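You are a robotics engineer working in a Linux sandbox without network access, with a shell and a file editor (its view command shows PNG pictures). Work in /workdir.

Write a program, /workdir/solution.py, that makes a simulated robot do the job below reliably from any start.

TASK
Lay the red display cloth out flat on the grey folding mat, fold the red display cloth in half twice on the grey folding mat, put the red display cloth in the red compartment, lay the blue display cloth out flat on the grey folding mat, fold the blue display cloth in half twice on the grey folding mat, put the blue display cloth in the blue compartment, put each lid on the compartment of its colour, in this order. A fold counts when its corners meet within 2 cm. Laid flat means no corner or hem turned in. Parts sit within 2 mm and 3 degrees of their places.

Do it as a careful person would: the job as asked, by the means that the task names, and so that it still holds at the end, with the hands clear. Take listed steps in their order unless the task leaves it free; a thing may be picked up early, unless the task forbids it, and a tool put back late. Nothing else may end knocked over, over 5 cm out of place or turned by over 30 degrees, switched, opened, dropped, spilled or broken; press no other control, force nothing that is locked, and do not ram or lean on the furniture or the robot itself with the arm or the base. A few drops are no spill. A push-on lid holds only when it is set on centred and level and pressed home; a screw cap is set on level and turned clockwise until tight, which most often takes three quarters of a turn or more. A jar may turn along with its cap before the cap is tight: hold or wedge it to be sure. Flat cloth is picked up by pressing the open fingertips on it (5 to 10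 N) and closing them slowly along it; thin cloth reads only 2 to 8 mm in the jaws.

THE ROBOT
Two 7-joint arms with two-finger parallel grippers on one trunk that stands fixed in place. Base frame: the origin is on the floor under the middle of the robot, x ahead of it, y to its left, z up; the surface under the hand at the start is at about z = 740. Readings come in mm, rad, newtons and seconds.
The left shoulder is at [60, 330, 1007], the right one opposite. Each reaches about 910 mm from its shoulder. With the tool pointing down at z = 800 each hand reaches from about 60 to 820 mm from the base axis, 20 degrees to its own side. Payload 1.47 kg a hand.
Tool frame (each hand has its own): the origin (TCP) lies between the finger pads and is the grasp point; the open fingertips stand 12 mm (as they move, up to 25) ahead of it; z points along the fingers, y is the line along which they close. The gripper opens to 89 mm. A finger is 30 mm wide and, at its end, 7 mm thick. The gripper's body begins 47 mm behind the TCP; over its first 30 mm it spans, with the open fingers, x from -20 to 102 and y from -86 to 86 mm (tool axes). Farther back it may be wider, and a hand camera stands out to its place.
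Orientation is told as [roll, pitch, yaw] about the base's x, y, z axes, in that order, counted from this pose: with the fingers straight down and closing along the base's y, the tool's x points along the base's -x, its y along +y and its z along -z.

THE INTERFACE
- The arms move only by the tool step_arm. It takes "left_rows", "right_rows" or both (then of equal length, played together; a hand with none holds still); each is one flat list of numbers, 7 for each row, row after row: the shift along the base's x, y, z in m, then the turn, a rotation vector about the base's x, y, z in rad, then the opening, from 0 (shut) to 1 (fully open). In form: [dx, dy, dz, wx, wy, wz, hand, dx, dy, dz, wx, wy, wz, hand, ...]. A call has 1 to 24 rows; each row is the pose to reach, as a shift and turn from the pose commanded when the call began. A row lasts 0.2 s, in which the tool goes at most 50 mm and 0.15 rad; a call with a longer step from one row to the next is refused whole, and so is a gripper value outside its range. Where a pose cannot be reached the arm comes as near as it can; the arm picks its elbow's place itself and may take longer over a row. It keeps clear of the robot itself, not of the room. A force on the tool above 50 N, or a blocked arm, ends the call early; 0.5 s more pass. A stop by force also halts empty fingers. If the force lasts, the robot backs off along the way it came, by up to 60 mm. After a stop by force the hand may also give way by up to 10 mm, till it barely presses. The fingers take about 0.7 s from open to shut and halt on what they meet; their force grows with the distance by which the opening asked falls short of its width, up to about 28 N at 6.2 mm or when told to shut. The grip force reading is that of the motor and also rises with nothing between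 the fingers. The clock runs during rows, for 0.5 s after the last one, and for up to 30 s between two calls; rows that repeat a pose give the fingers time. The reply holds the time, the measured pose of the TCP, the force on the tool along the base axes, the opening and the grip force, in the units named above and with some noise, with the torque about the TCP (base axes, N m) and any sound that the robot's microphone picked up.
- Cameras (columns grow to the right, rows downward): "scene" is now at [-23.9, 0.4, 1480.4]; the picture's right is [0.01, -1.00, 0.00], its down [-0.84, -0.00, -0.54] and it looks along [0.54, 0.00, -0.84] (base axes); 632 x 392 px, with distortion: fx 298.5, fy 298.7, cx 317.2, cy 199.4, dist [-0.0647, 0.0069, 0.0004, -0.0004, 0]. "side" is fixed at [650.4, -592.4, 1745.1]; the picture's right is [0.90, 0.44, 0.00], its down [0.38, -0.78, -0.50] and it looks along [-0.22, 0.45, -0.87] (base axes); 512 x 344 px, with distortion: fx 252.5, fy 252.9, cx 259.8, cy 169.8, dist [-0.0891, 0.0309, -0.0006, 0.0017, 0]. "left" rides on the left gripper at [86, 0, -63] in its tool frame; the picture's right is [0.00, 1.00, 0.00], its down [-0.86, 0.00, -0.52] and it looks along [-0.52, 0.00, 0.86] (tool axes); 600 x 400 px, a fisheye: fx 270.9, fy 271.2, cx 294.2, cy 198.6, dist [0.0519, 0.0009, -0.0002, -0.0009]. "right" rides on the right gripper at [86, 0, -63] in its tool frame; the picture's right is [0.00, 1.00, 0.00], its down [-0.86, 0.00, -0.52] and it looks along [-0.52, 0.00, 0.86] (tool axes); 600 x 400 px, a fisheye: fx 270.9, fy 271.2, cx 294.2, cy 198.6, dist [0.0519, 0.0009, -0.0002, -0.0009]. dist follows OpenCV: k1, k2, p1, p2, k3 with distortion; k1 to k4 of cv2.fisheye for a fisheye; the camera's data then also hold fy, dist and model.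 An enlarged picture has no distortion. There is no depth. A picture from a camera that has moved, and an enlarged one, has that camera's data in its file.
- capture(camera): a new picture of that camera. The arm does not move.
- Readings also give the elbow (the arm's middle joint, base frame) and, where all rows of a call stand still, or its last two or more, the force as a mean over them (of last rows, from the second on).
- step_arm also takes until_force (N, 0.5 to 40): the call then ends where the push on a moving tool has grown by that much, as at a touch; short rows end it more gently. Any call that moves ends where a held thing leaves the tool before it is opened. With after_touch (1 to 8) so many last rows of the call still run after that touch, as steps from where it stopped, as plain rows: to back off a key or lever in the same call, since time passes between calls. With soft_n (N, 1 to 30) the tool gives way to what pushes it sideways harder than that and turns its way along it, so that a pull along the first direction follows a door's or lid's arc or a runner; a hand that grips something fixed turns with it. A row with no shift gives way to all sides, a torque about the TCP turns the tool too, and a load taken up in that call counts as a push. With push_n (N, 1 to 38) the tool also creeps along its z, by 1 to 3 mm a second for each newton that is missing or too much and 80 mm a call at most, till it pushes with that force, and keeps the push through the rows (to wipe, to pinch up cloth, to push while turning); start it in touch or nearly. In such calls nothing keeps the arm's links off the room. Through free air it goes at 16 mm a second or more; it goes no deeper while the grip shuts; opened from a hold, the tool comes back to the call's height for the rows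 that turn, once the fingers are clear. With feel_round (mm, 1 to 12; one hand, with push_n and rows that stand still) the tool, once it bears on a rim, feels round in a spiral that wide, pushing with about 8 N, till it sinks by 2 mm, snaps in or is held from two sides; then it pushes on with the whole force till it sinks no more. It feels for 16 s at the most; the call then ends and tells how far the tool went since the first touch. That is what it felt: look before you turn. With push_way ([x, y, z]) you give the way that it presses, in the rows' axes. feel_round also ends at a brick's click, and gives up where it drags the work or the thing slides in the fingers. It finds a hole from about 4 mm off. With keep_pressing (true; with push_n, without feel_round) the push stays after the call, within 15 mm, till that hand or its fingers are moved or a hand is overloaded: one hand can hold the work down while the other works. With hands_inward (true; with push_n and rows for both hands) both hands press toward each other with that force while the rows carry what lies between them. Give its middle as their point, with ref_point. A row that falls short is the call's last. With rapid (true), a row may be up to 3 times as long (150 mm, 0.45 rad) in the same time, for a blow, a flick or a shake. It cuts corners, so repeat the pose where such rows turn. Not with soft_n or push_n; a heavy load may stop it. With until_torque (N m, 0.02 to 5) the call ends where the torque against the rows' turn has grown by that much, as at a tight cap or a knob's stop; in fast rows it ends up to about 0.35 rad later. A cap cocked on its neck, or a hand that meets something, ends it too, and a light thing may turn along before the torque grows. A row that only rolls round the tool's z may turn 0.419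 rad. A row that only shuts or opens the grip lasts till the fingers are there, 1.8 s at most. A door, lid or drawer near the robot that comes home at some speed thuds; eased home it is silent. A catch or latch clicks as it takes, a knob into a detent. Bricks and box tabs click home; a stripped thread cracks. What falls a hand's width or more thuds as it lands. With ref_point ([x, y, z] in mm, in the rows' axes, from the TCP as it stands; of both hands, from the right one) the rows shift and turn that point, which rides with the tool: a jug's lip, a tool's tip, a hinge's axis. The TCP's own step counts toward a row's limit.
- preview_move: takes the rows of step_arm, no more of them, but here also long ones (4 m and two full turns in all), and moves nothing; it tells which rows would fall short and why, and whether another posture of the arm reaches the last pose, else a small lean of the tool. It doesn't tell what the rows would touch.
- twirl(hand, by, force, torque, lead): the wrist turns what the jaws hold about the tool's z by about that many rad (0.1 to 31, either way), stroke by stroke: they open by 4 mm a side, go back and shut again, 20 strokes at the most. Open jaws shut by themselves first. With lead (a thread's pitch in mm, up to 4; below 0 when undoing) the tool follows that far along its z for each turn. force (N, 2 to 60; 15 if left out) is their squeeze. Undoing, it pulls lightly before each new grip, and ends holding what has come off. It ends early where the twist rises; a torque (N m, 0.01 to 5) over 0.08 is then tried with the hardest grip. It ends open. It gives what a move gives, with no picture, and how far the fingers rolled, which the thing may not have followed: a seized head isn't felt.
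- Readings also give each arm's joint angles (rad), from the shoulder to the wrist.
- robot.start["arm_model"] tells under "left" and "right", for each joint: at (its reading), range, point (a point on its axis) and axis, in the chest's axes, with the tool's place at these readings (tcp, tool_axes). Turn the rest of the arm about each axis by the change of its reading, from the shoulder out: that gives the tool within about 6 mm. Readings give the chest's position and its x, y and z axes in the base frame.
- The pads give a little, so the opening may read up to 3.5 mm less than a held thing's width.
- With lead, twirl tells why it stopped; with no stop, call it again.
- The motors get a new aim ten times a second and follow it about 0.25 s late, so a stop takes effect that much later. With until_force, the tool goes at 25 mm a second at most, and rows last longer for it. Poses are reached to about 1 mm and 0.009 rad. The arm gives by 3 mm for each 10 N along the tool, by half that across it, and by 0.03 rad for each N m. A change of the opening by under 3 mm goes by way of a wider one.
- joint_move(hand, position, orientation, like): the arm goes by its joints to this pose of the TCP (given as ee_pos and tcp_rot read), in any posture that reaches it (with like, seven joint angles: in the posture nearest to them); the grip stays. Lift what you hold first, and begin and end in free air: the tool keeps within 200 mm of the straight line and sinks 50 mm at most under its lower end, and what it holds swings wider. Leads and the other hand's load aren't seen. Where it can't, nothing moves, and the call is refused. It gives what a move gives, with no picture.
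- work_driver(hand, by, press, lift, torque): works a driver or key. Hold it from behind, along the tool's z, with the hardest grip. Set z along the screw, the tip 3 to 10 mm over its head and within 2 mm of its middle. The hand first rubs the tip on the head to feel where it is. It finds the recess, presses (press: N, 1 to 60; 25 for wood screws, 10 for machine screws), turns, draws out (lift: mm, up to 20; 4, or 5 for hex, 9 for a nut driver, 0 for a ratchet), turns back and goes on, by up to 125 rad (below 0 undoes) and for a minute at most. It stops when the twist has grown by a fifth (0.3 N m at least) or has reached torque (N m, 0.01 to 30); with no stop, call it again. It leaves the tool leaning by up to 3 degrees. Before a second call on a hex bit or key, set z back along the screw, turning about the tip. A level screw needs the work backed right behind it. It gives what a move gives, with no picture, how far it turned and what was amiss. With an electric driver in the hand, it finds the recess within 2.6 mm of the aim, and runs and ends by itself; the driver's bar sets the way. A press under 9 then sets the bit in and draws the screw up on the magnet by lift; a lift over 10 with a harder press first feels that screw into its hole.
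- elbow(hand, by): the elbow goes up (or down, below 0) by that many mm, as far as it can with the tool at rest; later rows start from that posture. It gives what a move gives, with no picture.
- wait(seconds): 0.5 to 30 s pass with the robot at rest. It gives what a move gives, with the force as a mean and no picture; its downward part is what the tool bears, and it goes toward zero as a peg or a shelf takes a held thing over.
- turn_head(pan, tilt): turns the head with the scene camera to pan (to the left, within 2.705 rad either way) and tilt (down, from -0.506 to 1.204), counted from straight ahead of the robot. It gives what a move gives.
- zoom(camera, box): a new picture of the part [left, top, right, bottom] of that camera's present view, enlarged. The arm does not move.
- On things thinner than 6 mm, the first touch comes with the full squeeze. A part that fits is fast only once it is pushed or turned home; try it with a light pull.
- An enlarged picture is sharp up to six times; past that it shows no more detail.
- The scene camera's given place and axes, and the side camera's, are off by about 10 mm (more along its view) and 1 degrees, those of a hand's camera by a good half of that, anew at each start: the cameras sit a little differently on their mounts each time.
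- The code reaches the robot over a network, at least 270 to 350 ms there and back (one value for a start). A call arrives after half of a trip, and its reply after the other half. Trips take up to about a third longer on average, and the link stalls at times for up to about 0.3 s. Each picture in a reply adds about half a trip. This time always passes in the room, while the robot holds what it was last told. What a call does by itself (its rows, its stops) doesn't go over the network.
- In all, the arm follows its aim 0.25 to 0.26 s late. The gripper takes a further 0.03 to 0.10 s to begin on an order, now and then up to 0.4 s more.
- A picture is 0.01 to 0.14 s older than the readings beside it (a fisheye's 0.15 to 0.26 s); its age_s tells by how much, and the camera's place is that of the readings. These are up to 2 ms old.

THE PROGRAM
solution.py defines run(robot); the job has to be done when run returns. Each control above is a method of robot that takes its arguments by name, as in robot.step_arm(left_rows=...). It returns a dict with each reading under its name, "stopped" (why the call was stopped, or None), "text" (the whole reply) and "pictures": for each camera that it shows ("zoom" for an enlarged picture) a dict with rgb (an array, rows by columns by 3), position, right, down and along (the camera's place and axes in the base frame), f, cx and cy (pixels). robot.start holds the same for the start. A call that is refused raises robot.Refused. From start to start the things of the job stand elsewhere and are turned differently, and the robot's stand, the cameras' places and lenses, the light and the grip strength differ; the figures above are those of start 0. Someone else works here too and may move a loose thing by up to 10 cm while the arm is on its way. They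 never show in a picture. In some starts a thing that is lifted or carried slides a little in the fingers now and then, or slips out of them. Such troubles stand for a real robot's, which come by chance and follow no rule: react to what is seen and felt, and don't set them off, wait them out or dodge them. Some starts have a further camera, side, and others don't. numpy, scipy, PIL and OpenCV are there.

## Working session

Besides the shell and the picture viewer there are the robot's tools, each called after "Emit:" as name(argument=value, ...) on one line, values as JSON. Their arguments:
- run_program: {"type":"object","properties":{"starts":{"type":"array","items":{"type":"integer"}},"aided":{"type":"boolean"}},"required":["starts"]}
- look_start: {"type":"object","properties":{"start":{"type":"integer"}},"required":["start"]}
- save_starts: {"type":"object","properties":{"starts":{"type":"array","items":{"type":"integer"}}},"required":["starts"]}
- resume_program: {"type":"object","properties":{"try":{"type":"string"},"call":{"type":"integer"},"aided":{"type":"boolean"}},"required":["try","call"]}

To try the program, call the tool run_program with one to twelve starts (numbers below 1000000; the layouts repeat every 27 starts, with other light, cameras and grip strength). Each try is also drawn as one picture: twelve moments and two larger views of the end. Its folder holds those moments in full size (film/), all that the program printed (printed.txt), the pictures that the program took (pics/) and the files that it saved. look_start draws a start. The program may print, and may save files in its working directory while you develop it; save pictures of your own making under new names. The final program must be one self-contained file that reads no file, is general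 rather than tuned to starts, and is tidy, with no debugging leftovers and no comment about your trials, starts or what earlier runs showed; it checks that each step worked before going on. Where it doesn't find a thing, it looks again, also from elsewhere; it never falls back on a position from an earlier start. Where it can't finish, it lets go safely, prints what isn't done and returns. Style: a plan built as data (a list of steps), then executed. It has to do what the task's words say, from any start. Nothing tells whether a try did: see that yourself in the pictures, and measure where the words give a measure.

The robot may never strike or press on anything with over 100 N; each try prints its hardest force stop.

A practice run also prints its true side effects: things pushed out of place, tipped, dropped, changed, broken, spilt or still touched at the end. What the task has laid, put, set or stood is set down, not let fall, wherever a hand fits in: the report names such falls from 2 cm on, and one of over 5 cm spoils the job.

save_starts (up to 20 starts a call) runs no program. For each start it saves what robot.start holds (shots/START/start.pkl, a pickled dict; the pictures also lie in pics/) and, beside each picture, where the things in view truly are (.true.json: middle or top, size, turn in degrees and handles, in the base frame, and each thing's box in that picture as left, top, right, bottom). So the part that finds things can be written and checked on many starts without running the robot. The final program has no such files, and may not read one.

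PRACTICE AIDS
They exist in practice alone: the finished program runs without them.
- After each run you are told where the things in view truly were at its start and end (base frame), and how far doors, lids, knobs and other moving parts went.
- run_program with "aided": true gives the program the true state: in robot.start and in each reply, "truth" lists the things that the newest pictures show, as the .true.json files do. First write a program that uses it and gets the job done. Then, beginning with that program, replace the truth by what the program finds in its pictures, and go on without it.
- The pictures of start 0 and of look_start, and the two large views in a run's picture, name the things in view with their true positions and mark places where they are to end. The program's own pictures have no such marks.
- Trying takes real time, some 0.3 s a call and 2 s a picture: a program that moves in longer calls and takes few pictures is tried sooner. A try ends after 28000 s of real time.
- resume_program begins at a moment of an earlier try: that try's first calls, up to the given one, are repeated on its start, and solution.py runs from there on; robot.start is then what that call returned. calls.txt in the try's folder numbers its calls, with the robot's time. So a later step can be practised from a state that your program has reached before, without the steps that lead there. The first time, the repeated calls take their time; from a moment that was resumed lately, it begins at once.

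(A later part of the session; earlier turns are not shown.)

View /workdir/pics/m.png

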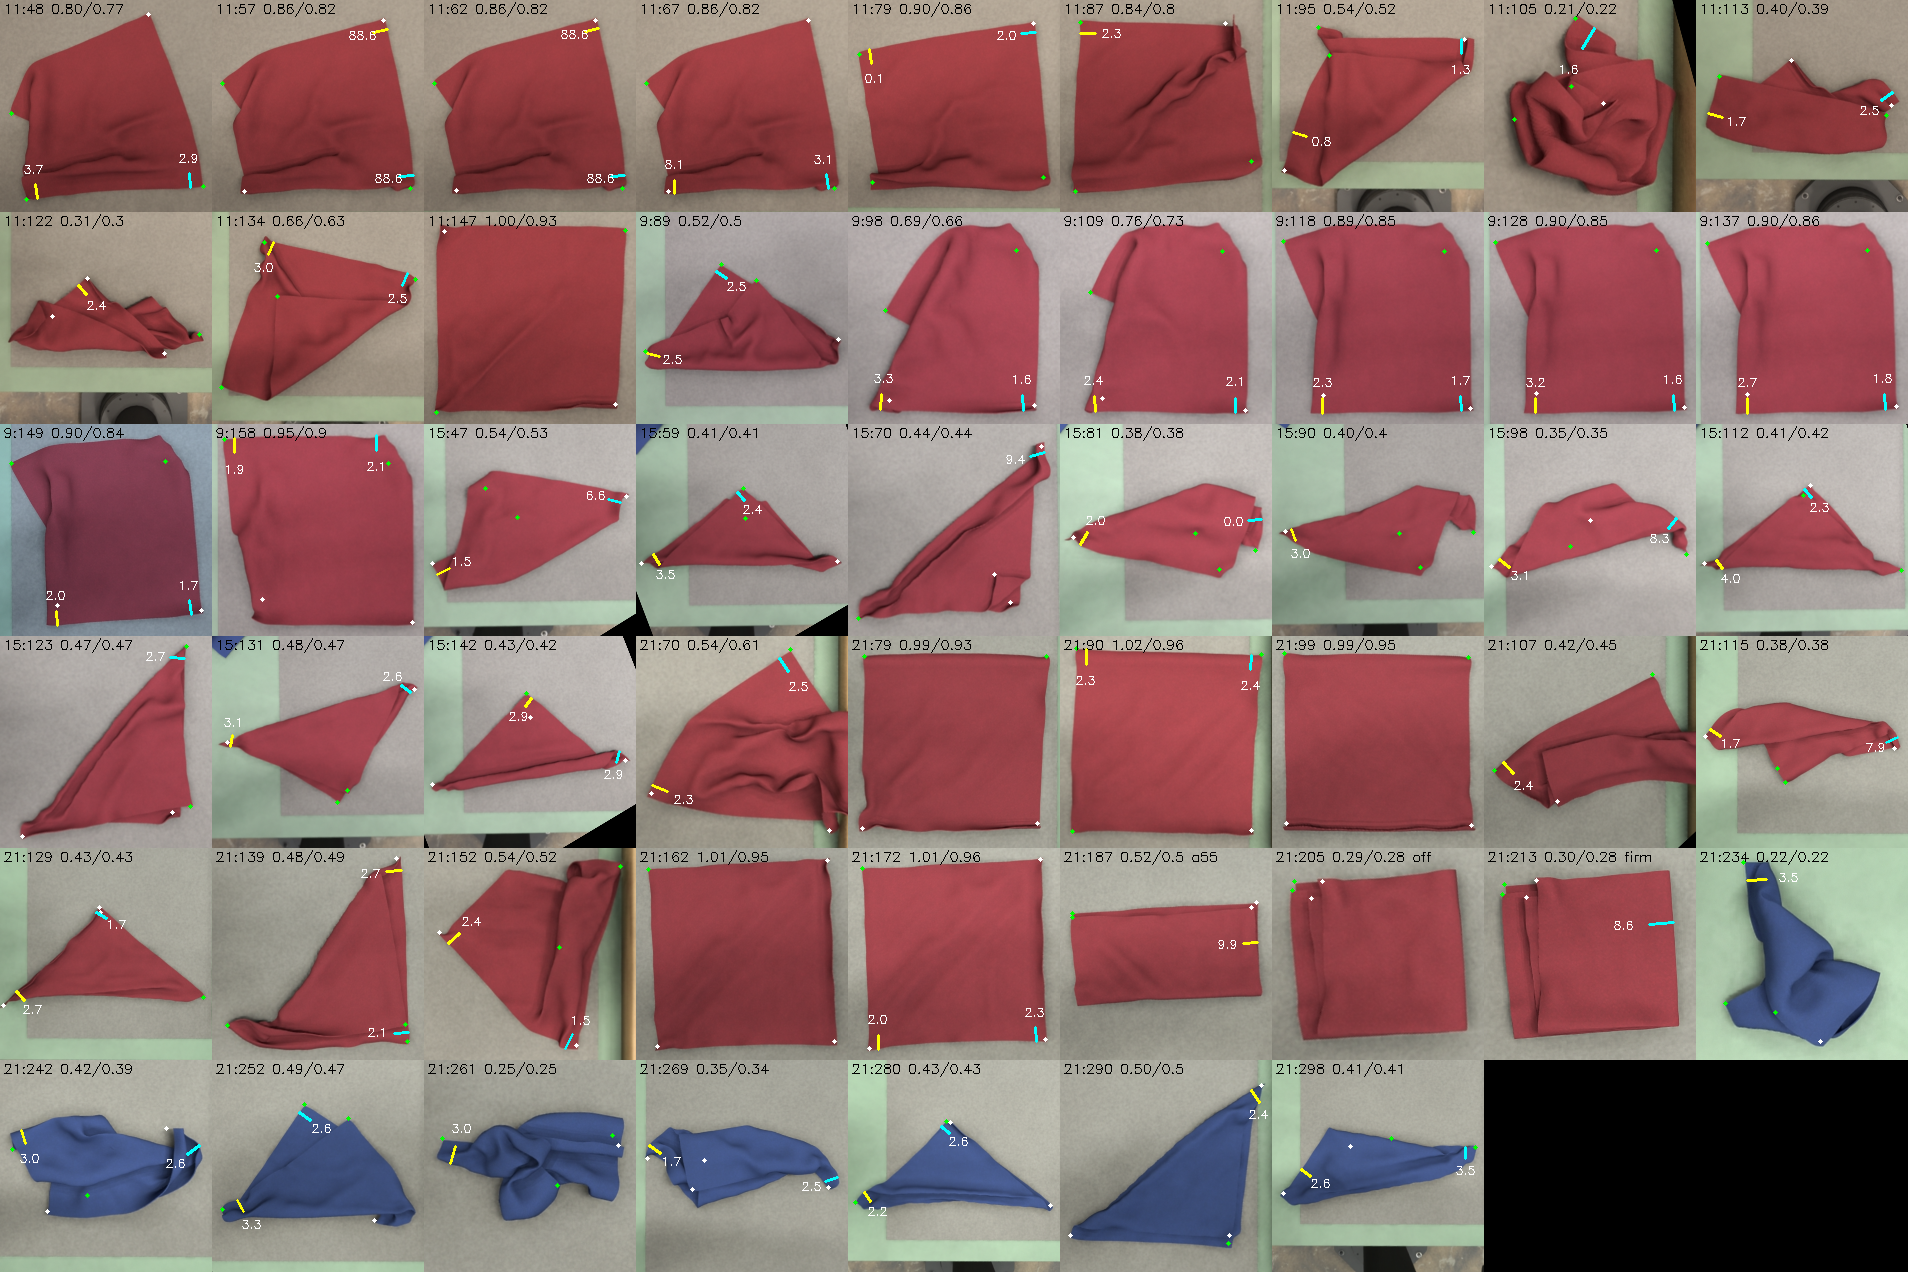

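```bash
cd /workdir; cat build.sh; wc -l dev/*.py | tail -60; cat dev/head.py dev/motion.py
```

```text
#!/bin/bash
cd /workdir; cat dev/head.py dev/motion.py dev/vision.py dev/cloth.py dev/job.py dev/plan.py "$@" > solution.py; python3 -m py_compile solution.py && python3 dev/names.py
    10 dev/aim.py
   157 dev/cloth.py
   153 dev/cloth_026.py
     8 dev/ed.py
    70 dev/exp1.py
     8 dev/exp10.py
    20 dev/exp11.py
    45 dev/exp2.py
    11 dev/exp3.py
    23 dev/exp4.py
    13 dev/exp5.py
     8 dev/exp6.py
     7 dev/exp7.py
    15 dev/exp8.py
    23 dev/exp9.py
    10 dev/f1.py
    18 dev/flat.py
    21 dev/folds.py
    71 dev/head.py
    19 dev/hp.py
   591 dev/job.py
   424 dev/job_008.py
   503 dev/job_014.py
   521 dev/job_023.py
   543 dev/job_026.py
   534 dev/job_029.py
   560 dev/job_035.py
    21 dev/layers.py
    79 dev/lib0.py
    28 dev/lib7.py
    28 dev/lib8.py
    24 dev/looks.py
    12 dev/m.py
    23 dev/mkres.py
    46 dev/mock.py
   234 dev/motion.py
   156 dev/motion_old.py
    11 dev/names.py
    35 dev/plan.py
     9 dev/res.py
    14 dev/sheet.py
    17 dev/snaps.py
     9 dev/sp.py
   116 dev/spy.py
    12 dev/stat1.py
    14 dev/t1.py
    13 dev/t2.py
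    19 dev/t3.py
    10 dev/t4.py
     6 dev/t5.py
    13 dev/t6.py
   340 dev/vision.py
    17 dev/why.py
  5692 total
"""Flattens, folds and boxes two display cloths, then puts the lids on their compartments.

Lengths are in mm and angles in rad, in the robot's base frame.
"""
from collections import Counter, namedtuple
from contextlib import suppress
from copy import copy
from itertools import combinations, permutations, product

import cv2
import numpy as np
from scipy.ndimage import gaussian_filter1d, minimum_filter1d
from scipy.optimize import least_squares
from scipy.spatial.distance import cdist
from scipy.spatial.transform import Rotation

# The things of the job
COLOURS = ("red", "blue")
TABLE_Z = 740.0
MAT_SIZE, MAT_Z = (400.0, 330.0), TABLE_Z + 2
BOX_SIZE, BOX_FLOOR, BOX_TOP = (352.0, 176.0), TABLE_Z + 6, TABLE_Z + 44
COMPARTMENT_SIDE, COMPARTMENT_AT = 164.0, {"red": (-88.0, 0.0), "blue": (88.0, 0.0)}
INLAY_SIDE, LID_THICKNESS, PLUG_DEPTH = 149.0, 12.0, 6.0
CLOTH_SIDE = 250.0
CLEAR_Z = TABLE_Z + 95

# The robot
HANDS = ("left", "right")
SIDE = {"left": 1.0, "right": -1.0}
OTHER = {"left": "right", "right": "left", "red": "blue", "blue": "red"}
FULL_OPENING, FINGER_AHEAD, FINGER_WIDTH, FINGER_THICKNESS = 89.0, 26.0, 30.0, 7.0
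CAMERA_AT = np.array([86.0, 0.0, -63.0])
CAMERA_AXES = np.array([[0.0, 1.0, 0.0], [-0.857, 0.0, -0.516], [-0.516, 0.0, 0.857]])
WRIST_BEHIND, WRIST_ASIDE, WRIST_REACH, WRIST_ROLL = 247.0, 76.0, 634.0, 2.55
NEAREST_REACH, WOUND_UP = 265.0, 0.7
HAND_BALLS = np.array([[0, 0, 5, 32], [0, 35, -55, 32], [0, -35, -55, 32], [0, 0, -110, 54], [0, 0, -165, 54],
                       [0, 0, -215, 54], [0, 0, -265, 62], [86, 0, -63, 26], [66, 0, -105, 24], [-62, 0, -150, 28]])
ROW_TIME, ROW_TURN, ROWS_PER_CALL = 0.2, 0.14, 24


class Setback(Exception):
    """A step did not work out."""


class Unfolded(Setback):
    """The cloth has lost its shape and has to be laid out anew."""


def unit(v):
    v = np.asarray(v, float)
    return v / max(np.linalg.norm(v), 1e-9)


def distance(a, b):
    return float(np.linalg.norm(np.subtract(a, b)))


def heading(v):
    return float(np.arctan2(v[1], v[0]))


def towards(angle):
    return np.array([np.cos(angle), np.sin(angle)])


def across(v):
    return np.array([-v[1], v[0]])


def wrap(angle, period=2 * np.pi):
    return (angle + period / 2) % period - period / 2


# ---------------------------------------------------------------- moving

class Pose:
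    """A hand's pose, told by its fingertips: xy is their middle and z their lowest point.

    facing is the bearing of the camera's side of the hand, counted on without wrapping; the fingers close across it.
    lean is the way the fingers point off the vertical, and its length is the angle.
    """

    def __init__(self, xy, z, facing, lean=(0.0, 0.0), opening=0.0):
        self.xy, self.z, self.facing = np.array(xy, float), float(z), float(facing)
        self.lean, self.opening = np.array(lean, float), float(opening)

    @staticmethod
    def of_tool(tcp, turn, near_facing, opening):
        fingers = turn.apply([0, 0, 1])
        lean = unit(fingers[:2]) * np.arccos(np.clip(-fingers[2], -1, 1))
        facing = heading((Rotation.from_rotvec([-lean[1], lean[0], 0]) * turn).apply([1, 0, 0]))
        return Pose((0, 0), 0, near_facing + wrap(facing - near_facing), lean, opening).with_point_at(np.zeros(3), tcp)

    def but(self, **changes):
        return Pose(**{**vars(self), **changes})

    def shifted(self, xy=(0.0, 0.0), z=0.0):
        return self.but(xy=self.xy + xy, z=self.z + z)

    def blend(self, other, t):
        return Pose(**{name: value + t * (getattr(other, name) - value) for name, value in vars(self).items()})

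    def with_point_at(self, tool_point, place):
        shift = place - self.tcp - self.rotation.apply(tool_point)
        return self.shifted(shift[:2], shift[2])

    @property
    def rotation(self):
        return Rotation.from_rotvec([self.lean[1], -self.lean[0], 0]) * Rotation.from_euler("xz", [np.pi, self.facing])

    @property
    def tcp(self):
        axes = self.rotation.as_matrix()
        dip = np.abs(axes[2, :2]) @ [FINGER_WIDTH / 2, min(self.opening, 45) / 2 + FINGER_THICKNESS]
        drawn_back = (self.opening - 18) ** 2 / 390
        return np.array([*self.xy, self.z + dip]) - (FINGER_AHEAD - drawn_back) * axes[:, 2]


def each(poses, change):
    return {hand: change(pose) for hand, pose in poses.items()}


class Arms:
    """Moves the two hands through waypoints, each a dict of poses by hand, and keeps them apart."""

    def __init__(self, robot):
        self.robot = robot
        self.reading = robot.start
        chest = np.array(robot.start["chest position"])
        self.shoulder = {hand: chest + robot.start["arm_model"][hand]["point"][0] for hand in HANDS}
        self.height_error = dict.fromkeys(HANDS, 0.0)
        self.pose = {}
        for hand in HANDS:
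            roll = SIDE[hand] * self.reading[hand + "_joint angles"][6]
            self.pose[hand] = self.measured(hand, self.bearing(hand, self.reading[hand + "_ee_pos"][:2]) + roll)

    def bearing(self, hand, xy):
        return heading(xy - self.shoulder[hand][:2])

    def range_to(self, hand, xy):
        return distance(xy, self.shoulder[hand][:2])

    def width(self, hand):
        return self.reading[hand + "_grip_width"]

    def force(self, hand):
        return np.array(self.reading[hand + "_ft_force"])

    def tool_frame(self, hand):
        turn = Rotation.from_euler("xyz", self.reading[hand + "_tcp_rot"]) * Rotation.from_euler("y", np.pi)
        return np.array(self.reading[hand + "_ee_pos"], float), turn

    def measured(self, hand, near_facing=None, opening=None):
        near_facing = self.pose[hand].facing if near_facing is None else near_facing
        pose = Pose.of_tool(*self.tool_frame(hand), near_facing, self.width(hand) if opening is None else opening)
        return pose.shifted(z=-self.height_error[hand])

    def take_bearings(self, hands):
        """Counts further moves from where the hands really are, which takes out the arms' sag."""
        for hand in hands:
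            self.pose[hand] = self.measured(hand, opening=self.pose[hand].opening)

    def overreach(self, hand, pose):
        fingers = pose.rotation.apply([0, 0, 1])
        arm = pose.tcp - WRIST_BEHIND * fingers - self.shoulder[hand]
        along = arm @ fingers
        return np.hypot(along, np.linalg.norm(arm - along * fingers) - WRIST_ASIDE) - WRIST_REACH

    def reachable(self, hand, pose):
        """The pose, leaning outward as much as the arm needs to get there."""
        outward = towards(self.bearing(hand, pose.xy))
        for _ in range(12):
            missing = self.overreach(hand, pose)
            if missing <= 1:
                return pose
            pose = pose.but(lean=pose.lean + min(missing / 270, 0.2) * outward)
        raise Setback(f"the {hand} hand cannot reach {np.round(pose.tcp)}")

    def rock(self, hand, poses):
        """The least lean about the fingers' closing line, which keeps both tips down, that puts the poses within reach."""
        way = towards(poses[0].facing) * np.sign(np.cos(poses[0].facing - self.bearing(hand, poses[0].xy)))
        for angle in np.arange(0, 0.31, 0.02):
            if all(self.overreach(hand, pose.but(lean=pose.lean + angle * way)) < -3 for pose in poses):
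                return angle * way
        return None

    def can_face(self, hand, pose):
        return abs(pose.facing - self.bearing(hand, pose.xy)) <= WRIST_ROLL

    def clearance(self, poses):
        """The gap between the two hands with their cameras, wrists and forearms."""
        middles = []
        for hand in HANDS:
            balls = poses[hand].tcp + poses[hand].rotation.apply(HAND_BALLS[:, :3])
            wrist = poses[hand].tcp + poses[hand].rotation.apply([0, 0, -WRIST_BEHIND])
            home = unit((self.shoulder[hand] - wrist) * [1, 1, 0])
            middles.append(np.vstack([balls, wrist + np.outer([76, 150], home)]))
        radii = np.r_[HAND_BALLS[:, 3], 60, 60]
        return (cdist(*middles) - radii - radii[:, None]).min()

    def rows(self, waypoints, speed=240.0, least_rows=1):
        rows = [self.pose]
        for waypoint in waypoints:
            waypoint, fewest = waypoint if isinstance(waypoint, tuple) else (waypoint, least_rows)
            last = rows[-1]
            goal = {hand: self.reachable(hand, pose) for hand, pose in waypoint.items()}
            count = max(fewest, *(distance(pose.tcp, last[hand].tcp) / (speed * ROW_TIME) for hand, pose in goal.items()),
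                        *(np.hypot(pose.facing - last[hand].facing, distance(pose.lean, last[hand].lean)) / ROW_TURN
                          for hand, pose in goal.items()))
            for count in int(np.ceil(count)) + np.array([0, 1, 2, 4, 8, 16]):
                leg = [{**last, **{hand: self.reachable(hand, last[hand].blend(pose, (k + 1) / count))
                                   for hand, pose in goal.items()}} for k in range(count)]
                if all((b[hand].rotation * a[hand].rotation.inv()).magnitude() < 0.149 and distance(a[hand].tcp, b[hand].tcp) < 49.9
                       for a, b in zip([last] + leg, leg) for hand in goal):
                    break
            rows += leg
        return rows[1:]

    def keeps_apart(self, rows):
        return min(map(self.clearance, rows), default=0) >= min(0, self.clearance(self.pose) - 2)

    def play(self, rows, **options):
        """Sends rows to the robot. Returns why they ended early, or None."""
        hands = [hand for hand in HANDS if any(row[hand] is not self.pose[hand] for row in rows)]
        for first in range(0, len(rows), ROWS_PER_CALL):
            part = rows[first:first + ROWS_PER_CALL]
            numbers = {hand + "_rows": [number for row in part for number in self.numbers(hand, row[hand])] for hand in hands}
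            self.reading = self.robot.step_arm(**numbers, **options)
            trouble = self.reading["stopped"] or ("out of reach" if "out of reach" in self.reading["text"] else None)
            self.pose = dict(part[-1])
            if trouble or "push_n" in options:
                for hand in hands:
                    self.pose[hand] = self.measured(hand, part[len(part) // 2][hand].facing, part[-1][hand].opening)
            if trouble:
                return trouble
        return None

    def numbers(self, hand, pose):
        start = self.pose[hand]
        turn = (pose.rotation * start.rotation.inv()).as_rotvec()
        return [float(number) for number in (*(pose.tcp - start.tcp) / 1000, *turn, np.clip(pose.opening / FULL_OPENING, 0, 1))]

    def attempt(self, *waypoints, speed=240.0, least_rows=1, **options):
        """A move that may be stopped. Returns why it was, or None."""
        rows = self.rows(waypoints, speed, least_rows)
        if not self.keeps_apart(rows):
            raise Setback("the hands would meet")
        return self.play(rows, **options)

    def move(self, *waypoints, **options):
        trouble = self.attempt(*waypoints, **options)
        if trouble:
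            raise Setback(f"a move ended early: {trouble}")

    def unwind(self, hand):
        """Brings the elbow back over the arm's line if the joints have wound up. The hand ends where it is."""
        joints, pose = self.reading[hand + "_joint angles"], self.pose[hand]
        if abs(joints[2]) > WOUND_UP or abs(joints[4]) > 2 * WOUND_UP or joints[5] < 0:
            bearing = self.bearing(hand, pose.xy - WRIST_BEHIND * pose.lean)
            like = np.array([-SIDE[hand] * bearing, 0, 0, joints[3], 0, 1.2, SIDE[hand] * (pose.facing - bearing)])
            angles = (pose.rotation * Rotation.from_euler("y", -np.pi)).as_euler("xyz")
            with suppress(self.robot.Refused):
                self.reading = self.robot.joint_move(hand=hand, position=pose.tcp.tolist(), orientation=angles.tolist(), like=like.tolist())
                if self.reading["stopped"]:
                    self.take_bearings([hand])

    def travel(self, goals):
        """Takes hands to their goals above everything on the table, and round each other if need be."""
        for hand in goals:
            if self.pose[hand].opening > 0 and self.pose[hand].z > CLEAR_Z + 80 > goals[hand].z:
                self.unwind(hand)
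        risen = {hand: self.pose[hand].but(z=max(self.pose[hand].z, CLEAR_Z)) for hand in goals}
        above = each(goals, lambda pose: pose.but(z=max(pose.z, CLEAR_Z)))
        for apart in (0, 50, 100, 160):
            detour = [{hand: pose.shifted((0, SIDE[hand] * apart)) for hand, pose in poses.items()} for poses in (risen, above)]
            making_way = {hand: pose if self.pose[hand].z >= CLEAR_Z else self.pose[hand] for hand, pose in detour[0].items()}
            rows = self.rows([making_way, {hand: pose.but(z=risen[hand].z) for hand, pose in making_way.items()}, *detour, above, goals],
                             least_rows=0)
            if self.keeps_apart(rows):
                trouble = self.play(rows)
                if trouble:
                    raise Setback(f"a move ended early: {trouble}")
                return
        raise Setback("the hands would meet")

    def aside(self, hand, xy):
        """A pose that leaves the room over xy to the other hand. What the hand holds stays level in it."""
        pose = self.pose[hand]
        outward = max(SIDE[hand] * xy[1] + 400, SIDE[hand] * pose.xy[1])
        place = np.array([np.clip(xy[0], 400, 480), SIDE[hand] * np.clip(outward, 200, 680)])
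        if pose.opening == 0:
            return pose.but(xy=place, z=TABLE_Z + 200)
        bearing = self.bearing(hand, place)
        return Pose(place, TABLE_Z + 200, np.clip(pose.facing, bearing - 2, bearing + 2), opening=FULL_OPENING)

    def vantage(self, hand, xy, height, facing, offset=(0.0, 0.0)):
        """A pose with the camera aimed at xy from as nearly above xy + offset as the arm allows, clear of the fingers."""
        outward = towards(self.bearing(hand, xy))
        for short in sorted(range(-240, 500, 20), key=abs):
            slant = short * outward - offset
            lean = 0.28 * towards(facing) + unit(slant) * np.arctan2(np.linalg.norm(slant), height)
            pose = Pose(xy, 0, facing, lean, FULL_OPENING).with_point_at(CAMERA_AT, lifted(xy - slant, TABLE_Z + height))
            if self.overreach(hand, pose) <= -10 and self.range_to(hand, pose.xy - WRIST_BEHIND * lean) >= NEAREST_REACH:
                return pose
        raise Setback(f"the {hand} hand cannot look at {np.round(xy)}")
```

```bash
cd /workdir; cat dev/job.py | head -420
```

```text
# ---------------------------------------------------------------- the steps

HEAD_TURNS = ((0.0, 0.0), (0.45, 0.0), (-0.45, 0.0), (0.0, -0.3))
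EMPTY_WIDTH, PROPPED_WIDTH = 0.6, 6.8
FOLD_RISE, FOLD_FALL = ((0.1, 36), (0.3, 72), (0.5, 84)), ((0.65, 76), (0.85, 46), (0.97, 20))
FLATTEN_ROUNDS = 12
AT, IRONING_ROWS = 62, 4
# A fold ends with the hand leaning ahead by lean and the fingertips at height over the mat.
Fold = namedtuple("Fold", "pinch layers lean height")
FIRST_FOLD, SECOND_FOLD = Fold(HEM, 2, 0.0, 10.4), Fold(TWO_LAYERS, 4, 0.85, 36)
OFF, OVER_THE_WALL = 0, (((185, 41, 0),), ((145, 60, 0), (50, 62, 0), (5, 36, 0), (0, 10, 0)))
CAMERAS_OUT = {hand: SIDE[hand] * np.pi / 2 for hand in HANDS}
SEATED_Z = BOX_TOP + LID_THICKNESS - PLUG_DEPTH
LID_NUDGES = ((0, 0), (0, 0), (1, 1), (-1, -1), (1, -1), (-1, 1))


class Job:
    """The steps of the plan. Each one checks its result and raises Setback if that isn't right."""

    def __init__(self, robot):
        self.robot = robot
        self.arms = Arms(robot)
        self.eyes = Eyes(robot, self.arms)
        self.mat = self.box = self.work = self.cloth = self.view = self.lid_taken_at = None
        self.cloth_outline = {}

    # Finding things

    def head_views(self, xy):
        """Views from the head, the first one aimed at xy and the others round it."""
        for pan, tilt in HEAD_TURNS:
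            aim = np.array([heading(xy) + pan, min(np.arctan2(740, np.linalg.norm(xy)), 1.15) + tilt])
            if distance(aim, self.arms.reading["head pan, tilt"]) > 0.1:
                self.arms.reading = self.robot.turn_head(pan=float(aim[0]), tilt=float(aim[1]))
            yield self.eyes.look("scene")

    def overviews(self, xy, hand):
        """Wide views of the table round xy: from the head, from the hand, then from the head again as it turns."""
        from_head = self.head_views(self.mat.xy)
        yield next(from_head)
        for facing in (-0.8, 0.8):
            yield self.look_down(xy, hand=hand, height=450, facing=self.arms.bearing(hand, xy) + facing)
        yield from from_head

    def look_down(self, xy, radius=None, hand=None, height=410, facing=None, offset=(0.0, 0.0)):
        arms = self.arms
        hand = hand or min(HANDS, key=lambda hand: arms.range_to(hand, xy))
        if facing is None:
            facing = np.clip(arms.pose[hand].facing, arms.bearing(hand, xy) - 1.8, arms.bearing(hand, xy) + 1.8)
        arms.travel({hand: arms.vantage(hand, xy, height, facing, offset), OTHER[hand]: arms.aside(OTHER[hand], xy)})
        return self.eyes.look(hand, ring(xy, radius) if radius else None)

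    def survey(self):
        """Finds the mat and uses it to true up the cameras and the fingertips' height."""
        arms = self.arms
        ahead = np.array([540.0, 0.0])
        arms.travel({hand: arms.aside(hand, ahead).shifted(z=100) for hand in HANDS})
        for view in self.head_views(ahead):
            mat = find_mat(view)
            if mat:
                break
        else:
            raise Setback("the mat is not to be seen")
        pictures = [("scene", self.eyes.look("scene", ring(mat.xy, 290)).picture)]
        for hand in HANDS:
            bearing = arms.bearing(hand, mat.xy)
            for facing in bearing + np.sign(arms.pose[hand].facing - bearing) * np.array([2.0, 0.0, -2.0]):
                pictures.append((hand, self.look_down(mat.xy, 260, hand, 390, facing, 150 * towards(facing)).picture))
        self.mat, seen = self.eyes.calibrate(pictures, mat)
        if min(seen) < 0.3:
            raise Setback("the cameras do not agree about the mat")
        self.work = Spot(*self.mat.at(np.clip(self.mat.local((480, 0)), (-46, -12), (35, 5))), self.mat.yaw)
        hover = {hand: Pose(self.work.at((-60, SIDE[hand] * 95)), MAT_Z + 12, SIDE[hand] * 1.4, opening=30) for hand in HANDS}
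        arms.travel(hover)
        for hand, pose in hover.items():
            if not arms.attempt({hand: pose.shifted(z=-24)}, speed=8, until_force=3):
                raise Setback("the mat was not felt")
            arms.height_error[hand] += arms.pose[hand].z - MAT_Z
            arms.take_bearings([hand])
            arms.move({hand: pose})
        self.see_box()

    def search_cloth(self, colour):
        self.clear_view(self.mat.xy)
        for view in self.overviews(self.mat.at((0, 250)), "left"):
            found = {each_colour: find_cloth(view, each_colour, self.mat.xy, 600, 3, self.box) for each_colour in COLOURS}
            self.cloth_outline.update({name: outline for name, outline in found.items() if outline is not None})
            if found[colour] is not None:
                return found[colour].mean(axis=0)
        raise Setback(f"the {colour} cloth is not to be seen")

    def see_cloth(self, colour, near=None, radius=215):
        """Looks at the cloth from above, and searches for it if it is not wholly within the radius."""
        for _ in range(4):
            near = self.search_cloth(colour) if near is None else near
            view = self.look_down(near, radius)
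            outline = find_cloth(view, colour, near, radius + 20, 1, self.box)
            if outline is not None and np.linalg.norm(outline - near, axis=1).max() < radius:
                self.cloth_outline[colour], self.cloth, self.view = outline, Cloth(outline), view
                return self.cloth
            near, radius = None if outline is None else enclosing(outline)[0].xy, 230
        raise Setback(f"the {colour} cloth is not to be seen as a whole")

    def see_box(self, hand="right"):
        """Measures the box from above, and searches for it if it is not where it was."""
        for _ in range(3):
            if self.box is None:
                self.clear_view(self.mat.at((0, -200)))
                sights = (find_box(view, self.mat.xy) for view in self.overviews(self.mat.at((0, -280)), hand))
                self.box = next((box for box, seen in sights if seen > 0.55), None)
            if self.box:
                view = self.look_down(self.box.xy, 230, hand, 380, self.facing_along(hand, self.box.xy, self.box.yaw + np.pi / 2))
                box, seen = BOX.fit(view, self.box)
                self.box = box if seen > 0.65 else None
            if self.box:
                return view
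        raise Setback("the box is not to be seen")

    def box_stands(self):
        """Whether the head still sees the box where it was measured."""
        box, seen = BOX.fit(self.eyes.look("scene", ring(self.box.xy, 230)), self.box, (10, 4))
        return seen > 0.3 and distance(box.xy, self.box.xy) < 5 and abs(box.yaw - self.box.yaw) < 0.03

    def clear_view(self, xy):
        self.arms.travel({hand: self.arms.aside(hand, xy).shifted(z=130) for hand in HANDS})

    def facing_along(self, hand, xy, direction):
        bearing = self.arms.bearing(hand, xy)
        options = [facing for facing in direction + np.pi * np.arange(-3, 4) if abs(facing - bearing) < WRIST_ROLL - 0.3]
        return min(options, key=lambda facing: abs(facing - self.arms.pose[hand].facing))

    # Handling cloth

    def ground(self, xy):
        return MAT_Z if (np.abs(self.mat.local(xy)) < MAT.size / 2 + 22).all() else TABLE_Z

    def astride(self, grip, facing):
        """The pose with one finger on the cloth and the other beside its hem."""
        depth, margin, _, tilt, _ = grip.pinch
        xy = grip.xy + grip.inward * (depth - margin) / 2
        facing += wrap(heading(grip.inward) + np.pi / 2 - facing, np.pi)
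        return Pose(xy, self.ground(xy), facing, tilt * grip.inward, depth + margin)

    @staticmethod
    def closed(grip, pose):
        """The pose in which the fingers meet that began astride the grip."""
        return pose.shifted(grip.inward * pose.opening * (grip.pinch.meet - 0.5)).but(opening=3.3, lean=grip.inward * grip.pinch.last_tilt)

    def effort(self, hand, grip, pose):
        """How awkward a pinch is for the arm; infinite if it is too much so, or if the box or the mat's edge is in the way."""
        rock = self.arms.rock(hand, [pose, self.closed(grip, pose)])
        room = 20 + 25 * np.abs(self.box.axes @ grip.inward)
        fits = (rock is not None and self.arms.range_to(hand, pose.xy) > NEAREST_REACH and self.arms.can_face(hand, pose)
                and (np.abs(self.box.local(pose.xy)) > BOX.size / 2 + room).any() and not self.stubs_on_mat(grip))
        return 6 * np.linalg.norm(rock) if fits else np.inf

    def stubs_on_mat(self, grip):
        """Whether the inner finger would begin on the table and run into the mat's edge."""
        first, last = ((np.abs(self.mat.local(grip.xy + depth * grip.inward + np.outer((-0.5, 0.5), FINGER_WIDTH * across(grip.inward))))
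                        - MAT.size / 2).max(axis=1).min() for depth in (grip.pinch.depth, -grip.pinch.margin))
        return first > -5 and last < min(4, first - 3)

    def deal_out(self, grips):
        """Gives the grips to the hands. Returns the grips and poses by hand, or None if the arms can't take them."""
        options = []
        if len(grips) == 1:
            for hand, extra in (("left", 0), ("right", 4)):
                pose = self.astride(grips[0], self.facing_along(hand, grips[0].xy, heading(grips[0].inward) + np.pi / 2))
                options.append((self.effort(hand, grips[0], pose) + extra, {hand: grips[0]}, {hand: pose}))
        for (left, right), cameras_out in product(permutations(grips, 2), product((1, -1), repeat=2)):
            turn = wrap(heading(left.xy - right.xy) - np.pi / 2)
            dealt = {"left": left, "right": right}
            poses = {hand: self.astride(dealt[hand], turn + out * SIDE[hand] * np.pi / 2) for hand, out in zip(HANDS, cameras_out)}
            if abs(turn) < 2.0 and self.arms.clearance(poses) > 14:
                effort = sum(self.effort(hand, dealt[hand], poses[hand]) for hand in HANDS)
                options.append((effort + abs(turn) - 0.3 * sum(cameras_out), dealt, poses))
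        effort, *best = min(options, key=lambda option: option[0], default=(np.inf,))
        return best if effort < np.inf else None

    def pinch(self, grips, poses, lift=24):
        """Presses the fingers down astride the hem, closes them slowly and lifts it a little."""
        arms = self.arms
        above, pressed, met = {}, {}, {}
        for hand, pose in poses.items():
            stages = [pose, pose, self.closed(grips[hand], pose)]
            rock = arms.rock(hand, stages)
            if rock is None:
                raise Unfolded("the cloth lies out of reach")
            press = -2 - arms.range_to(hand, pose.xy) / 130
            above[hand], pressed[hand], met[hand] = (stage.but(lean=stage.lean + rock).shifted(30 * rock, z)
                                                     for stage, z in zip(stages, (20, press, press)))
        arms.travel({**{OTHER[hand]: arms.aside(OTHER[hand], pose.xy) for hand, pose in poses.items()}, **above})
        arms.take_bearings(poses)
        shut = each(met, lambda pose: pose.but(opening=0).shifted(z=1))
        stopped = arms.attempt((pressed, 5), (met, max(pose.opening for pose in poses.values()) / 4),
                               (each(met, lambda pose: pose.shifted(z=0.5)), 2), (shut, 2))
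        for shift in (3, 6, -3):
            propped = {hand: pose.shifted(grips[hand].inward * shift) for hand, pose in met.items()
                       if arms.width(hand) > PROPPED_WIDTH and grips[hand].pinch.meet == 0}
            if stopped or propped:
                shut.update(each(propped, lambda pose: pose.but(opening=0)))
                stopped = arms.attempt(({**shut, **each(propped, lambda pose: pose.but(opening=17).shifted(z=1))}, 3), (shut, 4))
        raised = {hand: pose.shifted(grips[hand].inward * 12 * abs(grips[hand].pinch.meet - 0.5), lift) for hand, pose in shut.items()}
        if arms.attempt(raised, speed=80):
            arms.move(raised, least_rows=2)
        self.check_holding(poses)

    def check_holding(self, hands):
        if min(map(self.arms.width, hands)) < EMPTY_WIDTH:
            raise Setback("the cloth is not in the fingers")

    def release(self, hands, away, opening=16):
        """Opens the fingers a little and draws them off the hem."""
        self.check_holding(hands)
        opened = {hand: self.arms.pose[hand].shifted(3 * away).but(opening=opening) for hand in hands}
        self.arms.move((opened, 3), (each(opened, lambda pose: pose.shifted(8 * away - 35 * pose.lean, 40 - 20 * np.linalg.norm(pose.lean))), 3))

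    def stroke(self, hems, facings, layers, length=40, floor=MAT_Z):
        """Pins the cloth with one finger while the other one, just clear of it, strokes the hem out flat."""
        arms = self.arms

        def spread(opening, clear=1 + 0.5 * layers):
            lean = clear / (opening + FINGER_THICKNESS + 2)
            return {hand: Pose(hem.xy + hem.inward * (length + 11 - opening / 2), floor + 1.2 * layers - 3,
                               self.astride(hem, facings[hand]).facing, -lean * hem.inward, opening) for hand, hem in hems.items()}

        above = each(spread(4), lambda pose: pose.shifted(z=34))
        if max(distance(pose.xy, arms.pose[hand].xy) for hand, pose in above.items()) < 90:
            arms.move(above, least_rows=3)
        else:
            arms.travel({**{OTHER[hand]: arms.aside(OTHER[hand], pose.xy) for hand, pose in above.items()}, **above})
        arms.take_bearings(hems)
        arms.move((spread(4), 4), spread(12), spread(26), spread(length), spread(length, 0),
                  (spread(length, 0), IRONING_ROWS), least_rows=2)
        arms.move(*(each(spread(length + wider), lambda pose: pose.shifted(z=z)) for wider, z in ((3, 8), (12, 18), (12, 36))), least_rows=2)

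    def smooth_corners(self, cloth):
        near_right, far_right, far_left, near_left = cloth.corners()
        for corners in ((far_left, far_right), (near_left, near_right)):
            hems = {hand: Grip(corner, unit(cloth.middle - corner)) for hand, corner in zip(HANDS, corners)}
            self.stroke(hems, CAMERAS_OUT, 1)

    def let_go(self):
        """Sets down whatever the hands still hold, a lid where it came from and cloth on the mat, and opens them."""
        arms = self.arms
        holding = {hand: pose for hand, pose in arms.pose.items() if pose.opening == 0 and arms.width(hand) >= EMPTY_WIDTH}
        with suppress(Setback, self.robot.Refused):
            if holding and self.lid_taken_at:
                arms.travel({"right": self.lid_taken_at.shifted(z=15)})
                arms.attempt({"right": self.lid_taken_at.shifted(z=-2)}, speed=20, until_force=4)
            elif holding:
                inward = self.mat.axes[1] * max(0, -110 - min(self.mat.local(pose.xy)[1] for pose in holding.values()))
                if inward.any():
                    arms.travel(each(arms.pose, lambda pose: pose.shifted(inward).but(z=max(pose.z, CLEAR_Z))))
                arms.attempt(each(holding, lambda pose: pose.shifted(inward).but(z=MAT_Z + 12)), speed=120)
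        self.lid_taken_at = None
        arms.attempt(each(arms.pose, lambda pose: pose.but(opening=max(pose.opening, 40)).shifted(z=4)), least_rows=3)

    # Laying out flat

    def lay_flat(self, colour):
        """Hangs the cloth from ever better grips and drags it down on the mat till it lies flat."""
        near, let_go, spreads, misses = None, [], [], 0
        for done in range(FLATTEN_ROUNDS):
            cloth = self.see_cloth(colour, near)
            if self.in_the_way(OTHER[colour]):
                self.pull_aside(OTHER[colour])
                cloth = self.see_cloth(colour)
            if cloth.lies_open() and self.on_mat(cloth):
                self.smooth_corners(cloth)
                cloth = self.see_cloth(colour, cloth.middle)
                if cloth.lies_flat(max(0, done - 6)) and self.on_mat(cloth):
                    return
            stalled = len(spreads) > 2 and cloth.spread < min(spreads[-2] + 0.05, 0.85)
            options = cloth.side_pairs() if cloth.spread > 0.93 else []
            options += cloth.hem_pairs(let_go) if cloth.spread > 0.54 and not stalled else []
            options += cloth.triangle_pairs(let_go) if 0 < len(spreads) < 4 and len(let_go) == 2 and cloth.spread < 0.65 else []
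            options += cloth.hem_pairs(let_go) if cloth.spread > 0.4 and spreads and not stalled else []
            options += cloth.head_and_tail_pairs(let_go) if len(let_go) == 1 else []
            options += cloth.single_grips([*let_go, *self.cloth_outline.get(OTHER[colour], [])[::10]])
            grips, poses = self.first_to_suit(options, deeper(HEM, misses % 4))
            try:
                spreads = spreads + [cloth.spread] if len(grips) == 2 else []
                self.pinch(grips, poses)
                near, let_go = self.spread_out() if len(grips) == 2 else self.drag_out(colour, *grips)
                misses = 0
            except Setback as setback:
                print(f"Trying again: {setback}.")
                near = np.mean([self.arms.pose[hand].xy for hand in grips] + [cloth.middle], axis=0)
                let_go, misses = [grip.xy for grip in grips.values()] * 2, misses + 1
                self.let_go()
        raise Setback(f"the {colour} cloth does not come flat")

    def first_to_suit(self, options, pinch=HEM):
        for grips in options:
            dealt = self.deal_out([grip._replace(pinch=pinch) for grip in grips])
            if dealt:
                return dealt
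        raise Setback("the cloth lies out of reach")

    def in_the_way(self, colour):
        """Whether the last look showed a cloth that is still to be done on the middle of the mat."""
        top = TopView(self.view, self.work.at((10, 0)), 145, MAT_Z, 3)
        return colour in self.cloth_outline and any(True for _ in top.patches(colour, 300))

    def pull_aside(self, colour):
        cloth = self.see_cloth(colour)
        grips, poses = self.first_to_suit(sorted(cloth.single_grips([]), key=lambda option: -option[0].xy[1]))
        self.pinch(grips, poses)
        for hand in grips:
            held = self.arms.pose[hand].but(lean=(0, 0))
            goal = held.but(xy=self.work.at((110, 420 if hand == "left" else 200)), z=MAT_Z + 12)
            self.arms.move({hand: held.shifted(z=60)}, {hand: goal.shifted(z=60), OTHER[hand]: self.arms.aside(OTHER[hand], goal.xy)},
                           {hand: goal})
        self.let_go()

    def on_mat(self, cloth):
        """Whether the cloth lies on the mat, and squarely enough before the robot to be folded."""
        turn = wrap(cloth.yaw - self.work.yaw, np.pi / 2)
        return (np.abs(self.mat.local(cloth.outline)) < MAT.size / 2).all() and abs(turn) < 0.3 and distance(cloth.middle, self.work.xy) < 60

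    def drag_out(self, colour, hand):
        """Hangs the cloth from one hand and trails it across the mat. Returns its middle and where it was let go."""
        def crowding(lane):
            other = self.cloth_outline.get(OTHER[colour])
            room = np.inf if other is None else cdist(np.linspace(*lane, 9), other).min()
            return max(0, 120 - room) + max(0, self.arms.range_to(hand, lane[1]) - 680) + max(0, 330 - self.arms.range_to(hand, lane[0]))

        side = SIDE[hand]
        start, end = min(((self.mat.at((a, 65 + side * 195)), self.mat.at((b, 65 - side * 160)))
                          for a in (-60, -100, -140, -20, 20) for b in (-40, -90, -140)), key=crowding)
        way = unit(end - start)
        held = self.arms.pose[hand].but(lean=(0, 0))
        hanging = held.but(xy=start, z=MAT_Z + 1.5 * CLOTH_SIDE, facing=self.facing_along(hand, (start + end) / 2, heading(way) + np.pi / 2))
        self.arms.move({hand: held.shifted(z=120)},
                       {hand: held.blend(hanging, 0.4).but(z=hanging.z), OTHER[hand]: self.arms.aside(OTHER[hand], end)},
                       {hand: hanging})
        self.check_holding([hand])
        self.arms.move({hand: hanging.but(xy=start + 15 * way, z=hanging.z - 60)},
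                       {hand: hanging.but(xy=end, z=MAT_Z + 8)}, speed=220)
        self.release([hand], way)
        return end - 0.6 * CLOTH_SIDE * way, [end + 15 * way]

    def spread_out(self):
        """Stretches the cloth between the hands and trails it toward the robot. Returns as drag_out does."""
        arms, work = self.arms, self.work
        held = dict(arms.pose)
        middle, gap = (held["left"].xy + held["right"].xy) / 2, held["left"].xy - held["right"].xy
        turn, span, aside = wrap(work.yaw + np.pi / 2 - heading(gap)), np.linalg.norm(gap) - 8, 0.0
        facings = {hand: pose.facing + turn + wrap(work.yaw + np.pi / 2 - pose.facing - turn, np.pi) for hand, pose in held.items()}

        def abreast(ahead, height):
            return {hand: Pose(work.at((ahead, aside + SIDE[hand] * span / 2)), MAT_Z + height, facings[hand],
                               -SIDE[hand] * splay * work.axes[1]) for hand in HANDS}

        def swung(t):
            frame = Spot(*(middle + t * (work.xy - middle)), work.yaw - (1 - t) * turn)
            return {hand: held[hand].blend(pose, t).but(xy=frame.at((0, SIDE[hand] * span / 2)), z=pose.z - 200 * (1 - t) ** 2)
                    for hand, pose in abreast(0, 280).items()}

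        for splay in (0, 0.15, 0.3):
            swing = [swung(t) for t in np.linspace(0, 1, 6)]
            if arms.keeps_apart(arms.rows(swing)):
                break
        arms.move(*swing)
        self.check_holding(HANDS)
        span = 1.45 * CLOTH_SIDE
        arms.attempt(abreast(0, 280), speed=22, until_force=2.5)
        self.check_holding(HANDS)
        span = distance(arms.pose["left"].xy, arms.pose["right"].xy) - 8
        end, aside = 22 - CLOTH_SIDE / 2, max(0.0, span - CLOTH_SIDE) / 2
        arms.move(abreast(10, 280), abreast(end + 300, 275), abreast(end + 285, 225), abreast(end + 55, 40), abreast(end, 15), speed=200)
        self.release(HANDS, -work.axes[0])
        return work.at((-15, aside)), [work.at((end - 15, aside + SIDE[hand] * (span / 2 + 15))) for hand in HANDS]

    # Folding

    def fold_over(self, colour, grips, poses, corners, flap, fold):
        """Pinches a hem and carries it in an arc onto the opposite corners, which are measured again on the way.

        corners tells by hand which one it holds and which one it aims at. flap is the length of hem in the fingers.
        """
        arms = self.arms
        self.pinch(grips, poses)
        if max(map(arms.width, poses)) > 1.6 * PROPPED_WIDTH:
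            raise Setback("the hem has bunched up in the fingers")
        held = {hand: arms.pose[hand].but(lean=(0, 0)) for hand in poses}
        way = unit(sum(grip.inward for grip in grips.values()))
        beside = {hand: across(way) * ((grips[hand].xy - own) @ across(way)) - flap * way for hand, (own, _) in corners.items()}
        goals = {hand: aim + beside[hand] for hand, (_, aim) in corners.items()}

        def arc(stations):
            return [{hand: pose.but(xy=pose.xy + t * (goals[hand] - pose.xy), z=MAT_Z + z, lean=-way * fold.lean * np.clip(3 * t - 1.5, 0, 1))
                     for hand, pose in held.items()} for t, z in stations]

        arms.move(*arc(FOLD_RISE), speed=150)
        self.check_holding(poses)
        for hand, (_, aim) in corners.items():
            goals[hand] = find_corner(self.eyes.look(hand), colour, aim - 20 * way, self.cloth.yaw, aim - self.cloth.middle) + beside[hand]
        radius = np.mean([distance(goals[hand], pose.xy) for hand, pose in held.items()]) / 2
        arms.move(*arc([(t, z) for t, z in FOLD_FALL if z > fold.height + 5]), speed=150)
        arms.take_bearings(poses)
        arms.move(*arc([(0.5 + np.sqrt(1 - (fold.height / radius) ** 2) / 2, fold.height)]), least_rows=2)
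        self.release(poses, way, 12 + 2 * fold.layers)
        self.stroke({hand: Grip(goal + flap * way, -way) for hand, goal in goals.items()}, each(held, lambda pose: pose.facing),
                    fold.layers, flap + 17)
        return {hand: goal + flap * way for hand, goal in goals.items()}

    def fold(self, colour, move, pinch, is_ready, is_folded):
        """Makes the folding move, again if it left the cloth as it was."""
        for misses in range(3):
            near = self.cloth.middle
            try:
                move(colour, deeper(pinch, misses), *self.cloth.corners())
                if is_folded(self.see_cloth(colour, near)):
                    return
            except Setback as setback:
                print(f"Trying again: {setback}.")
```

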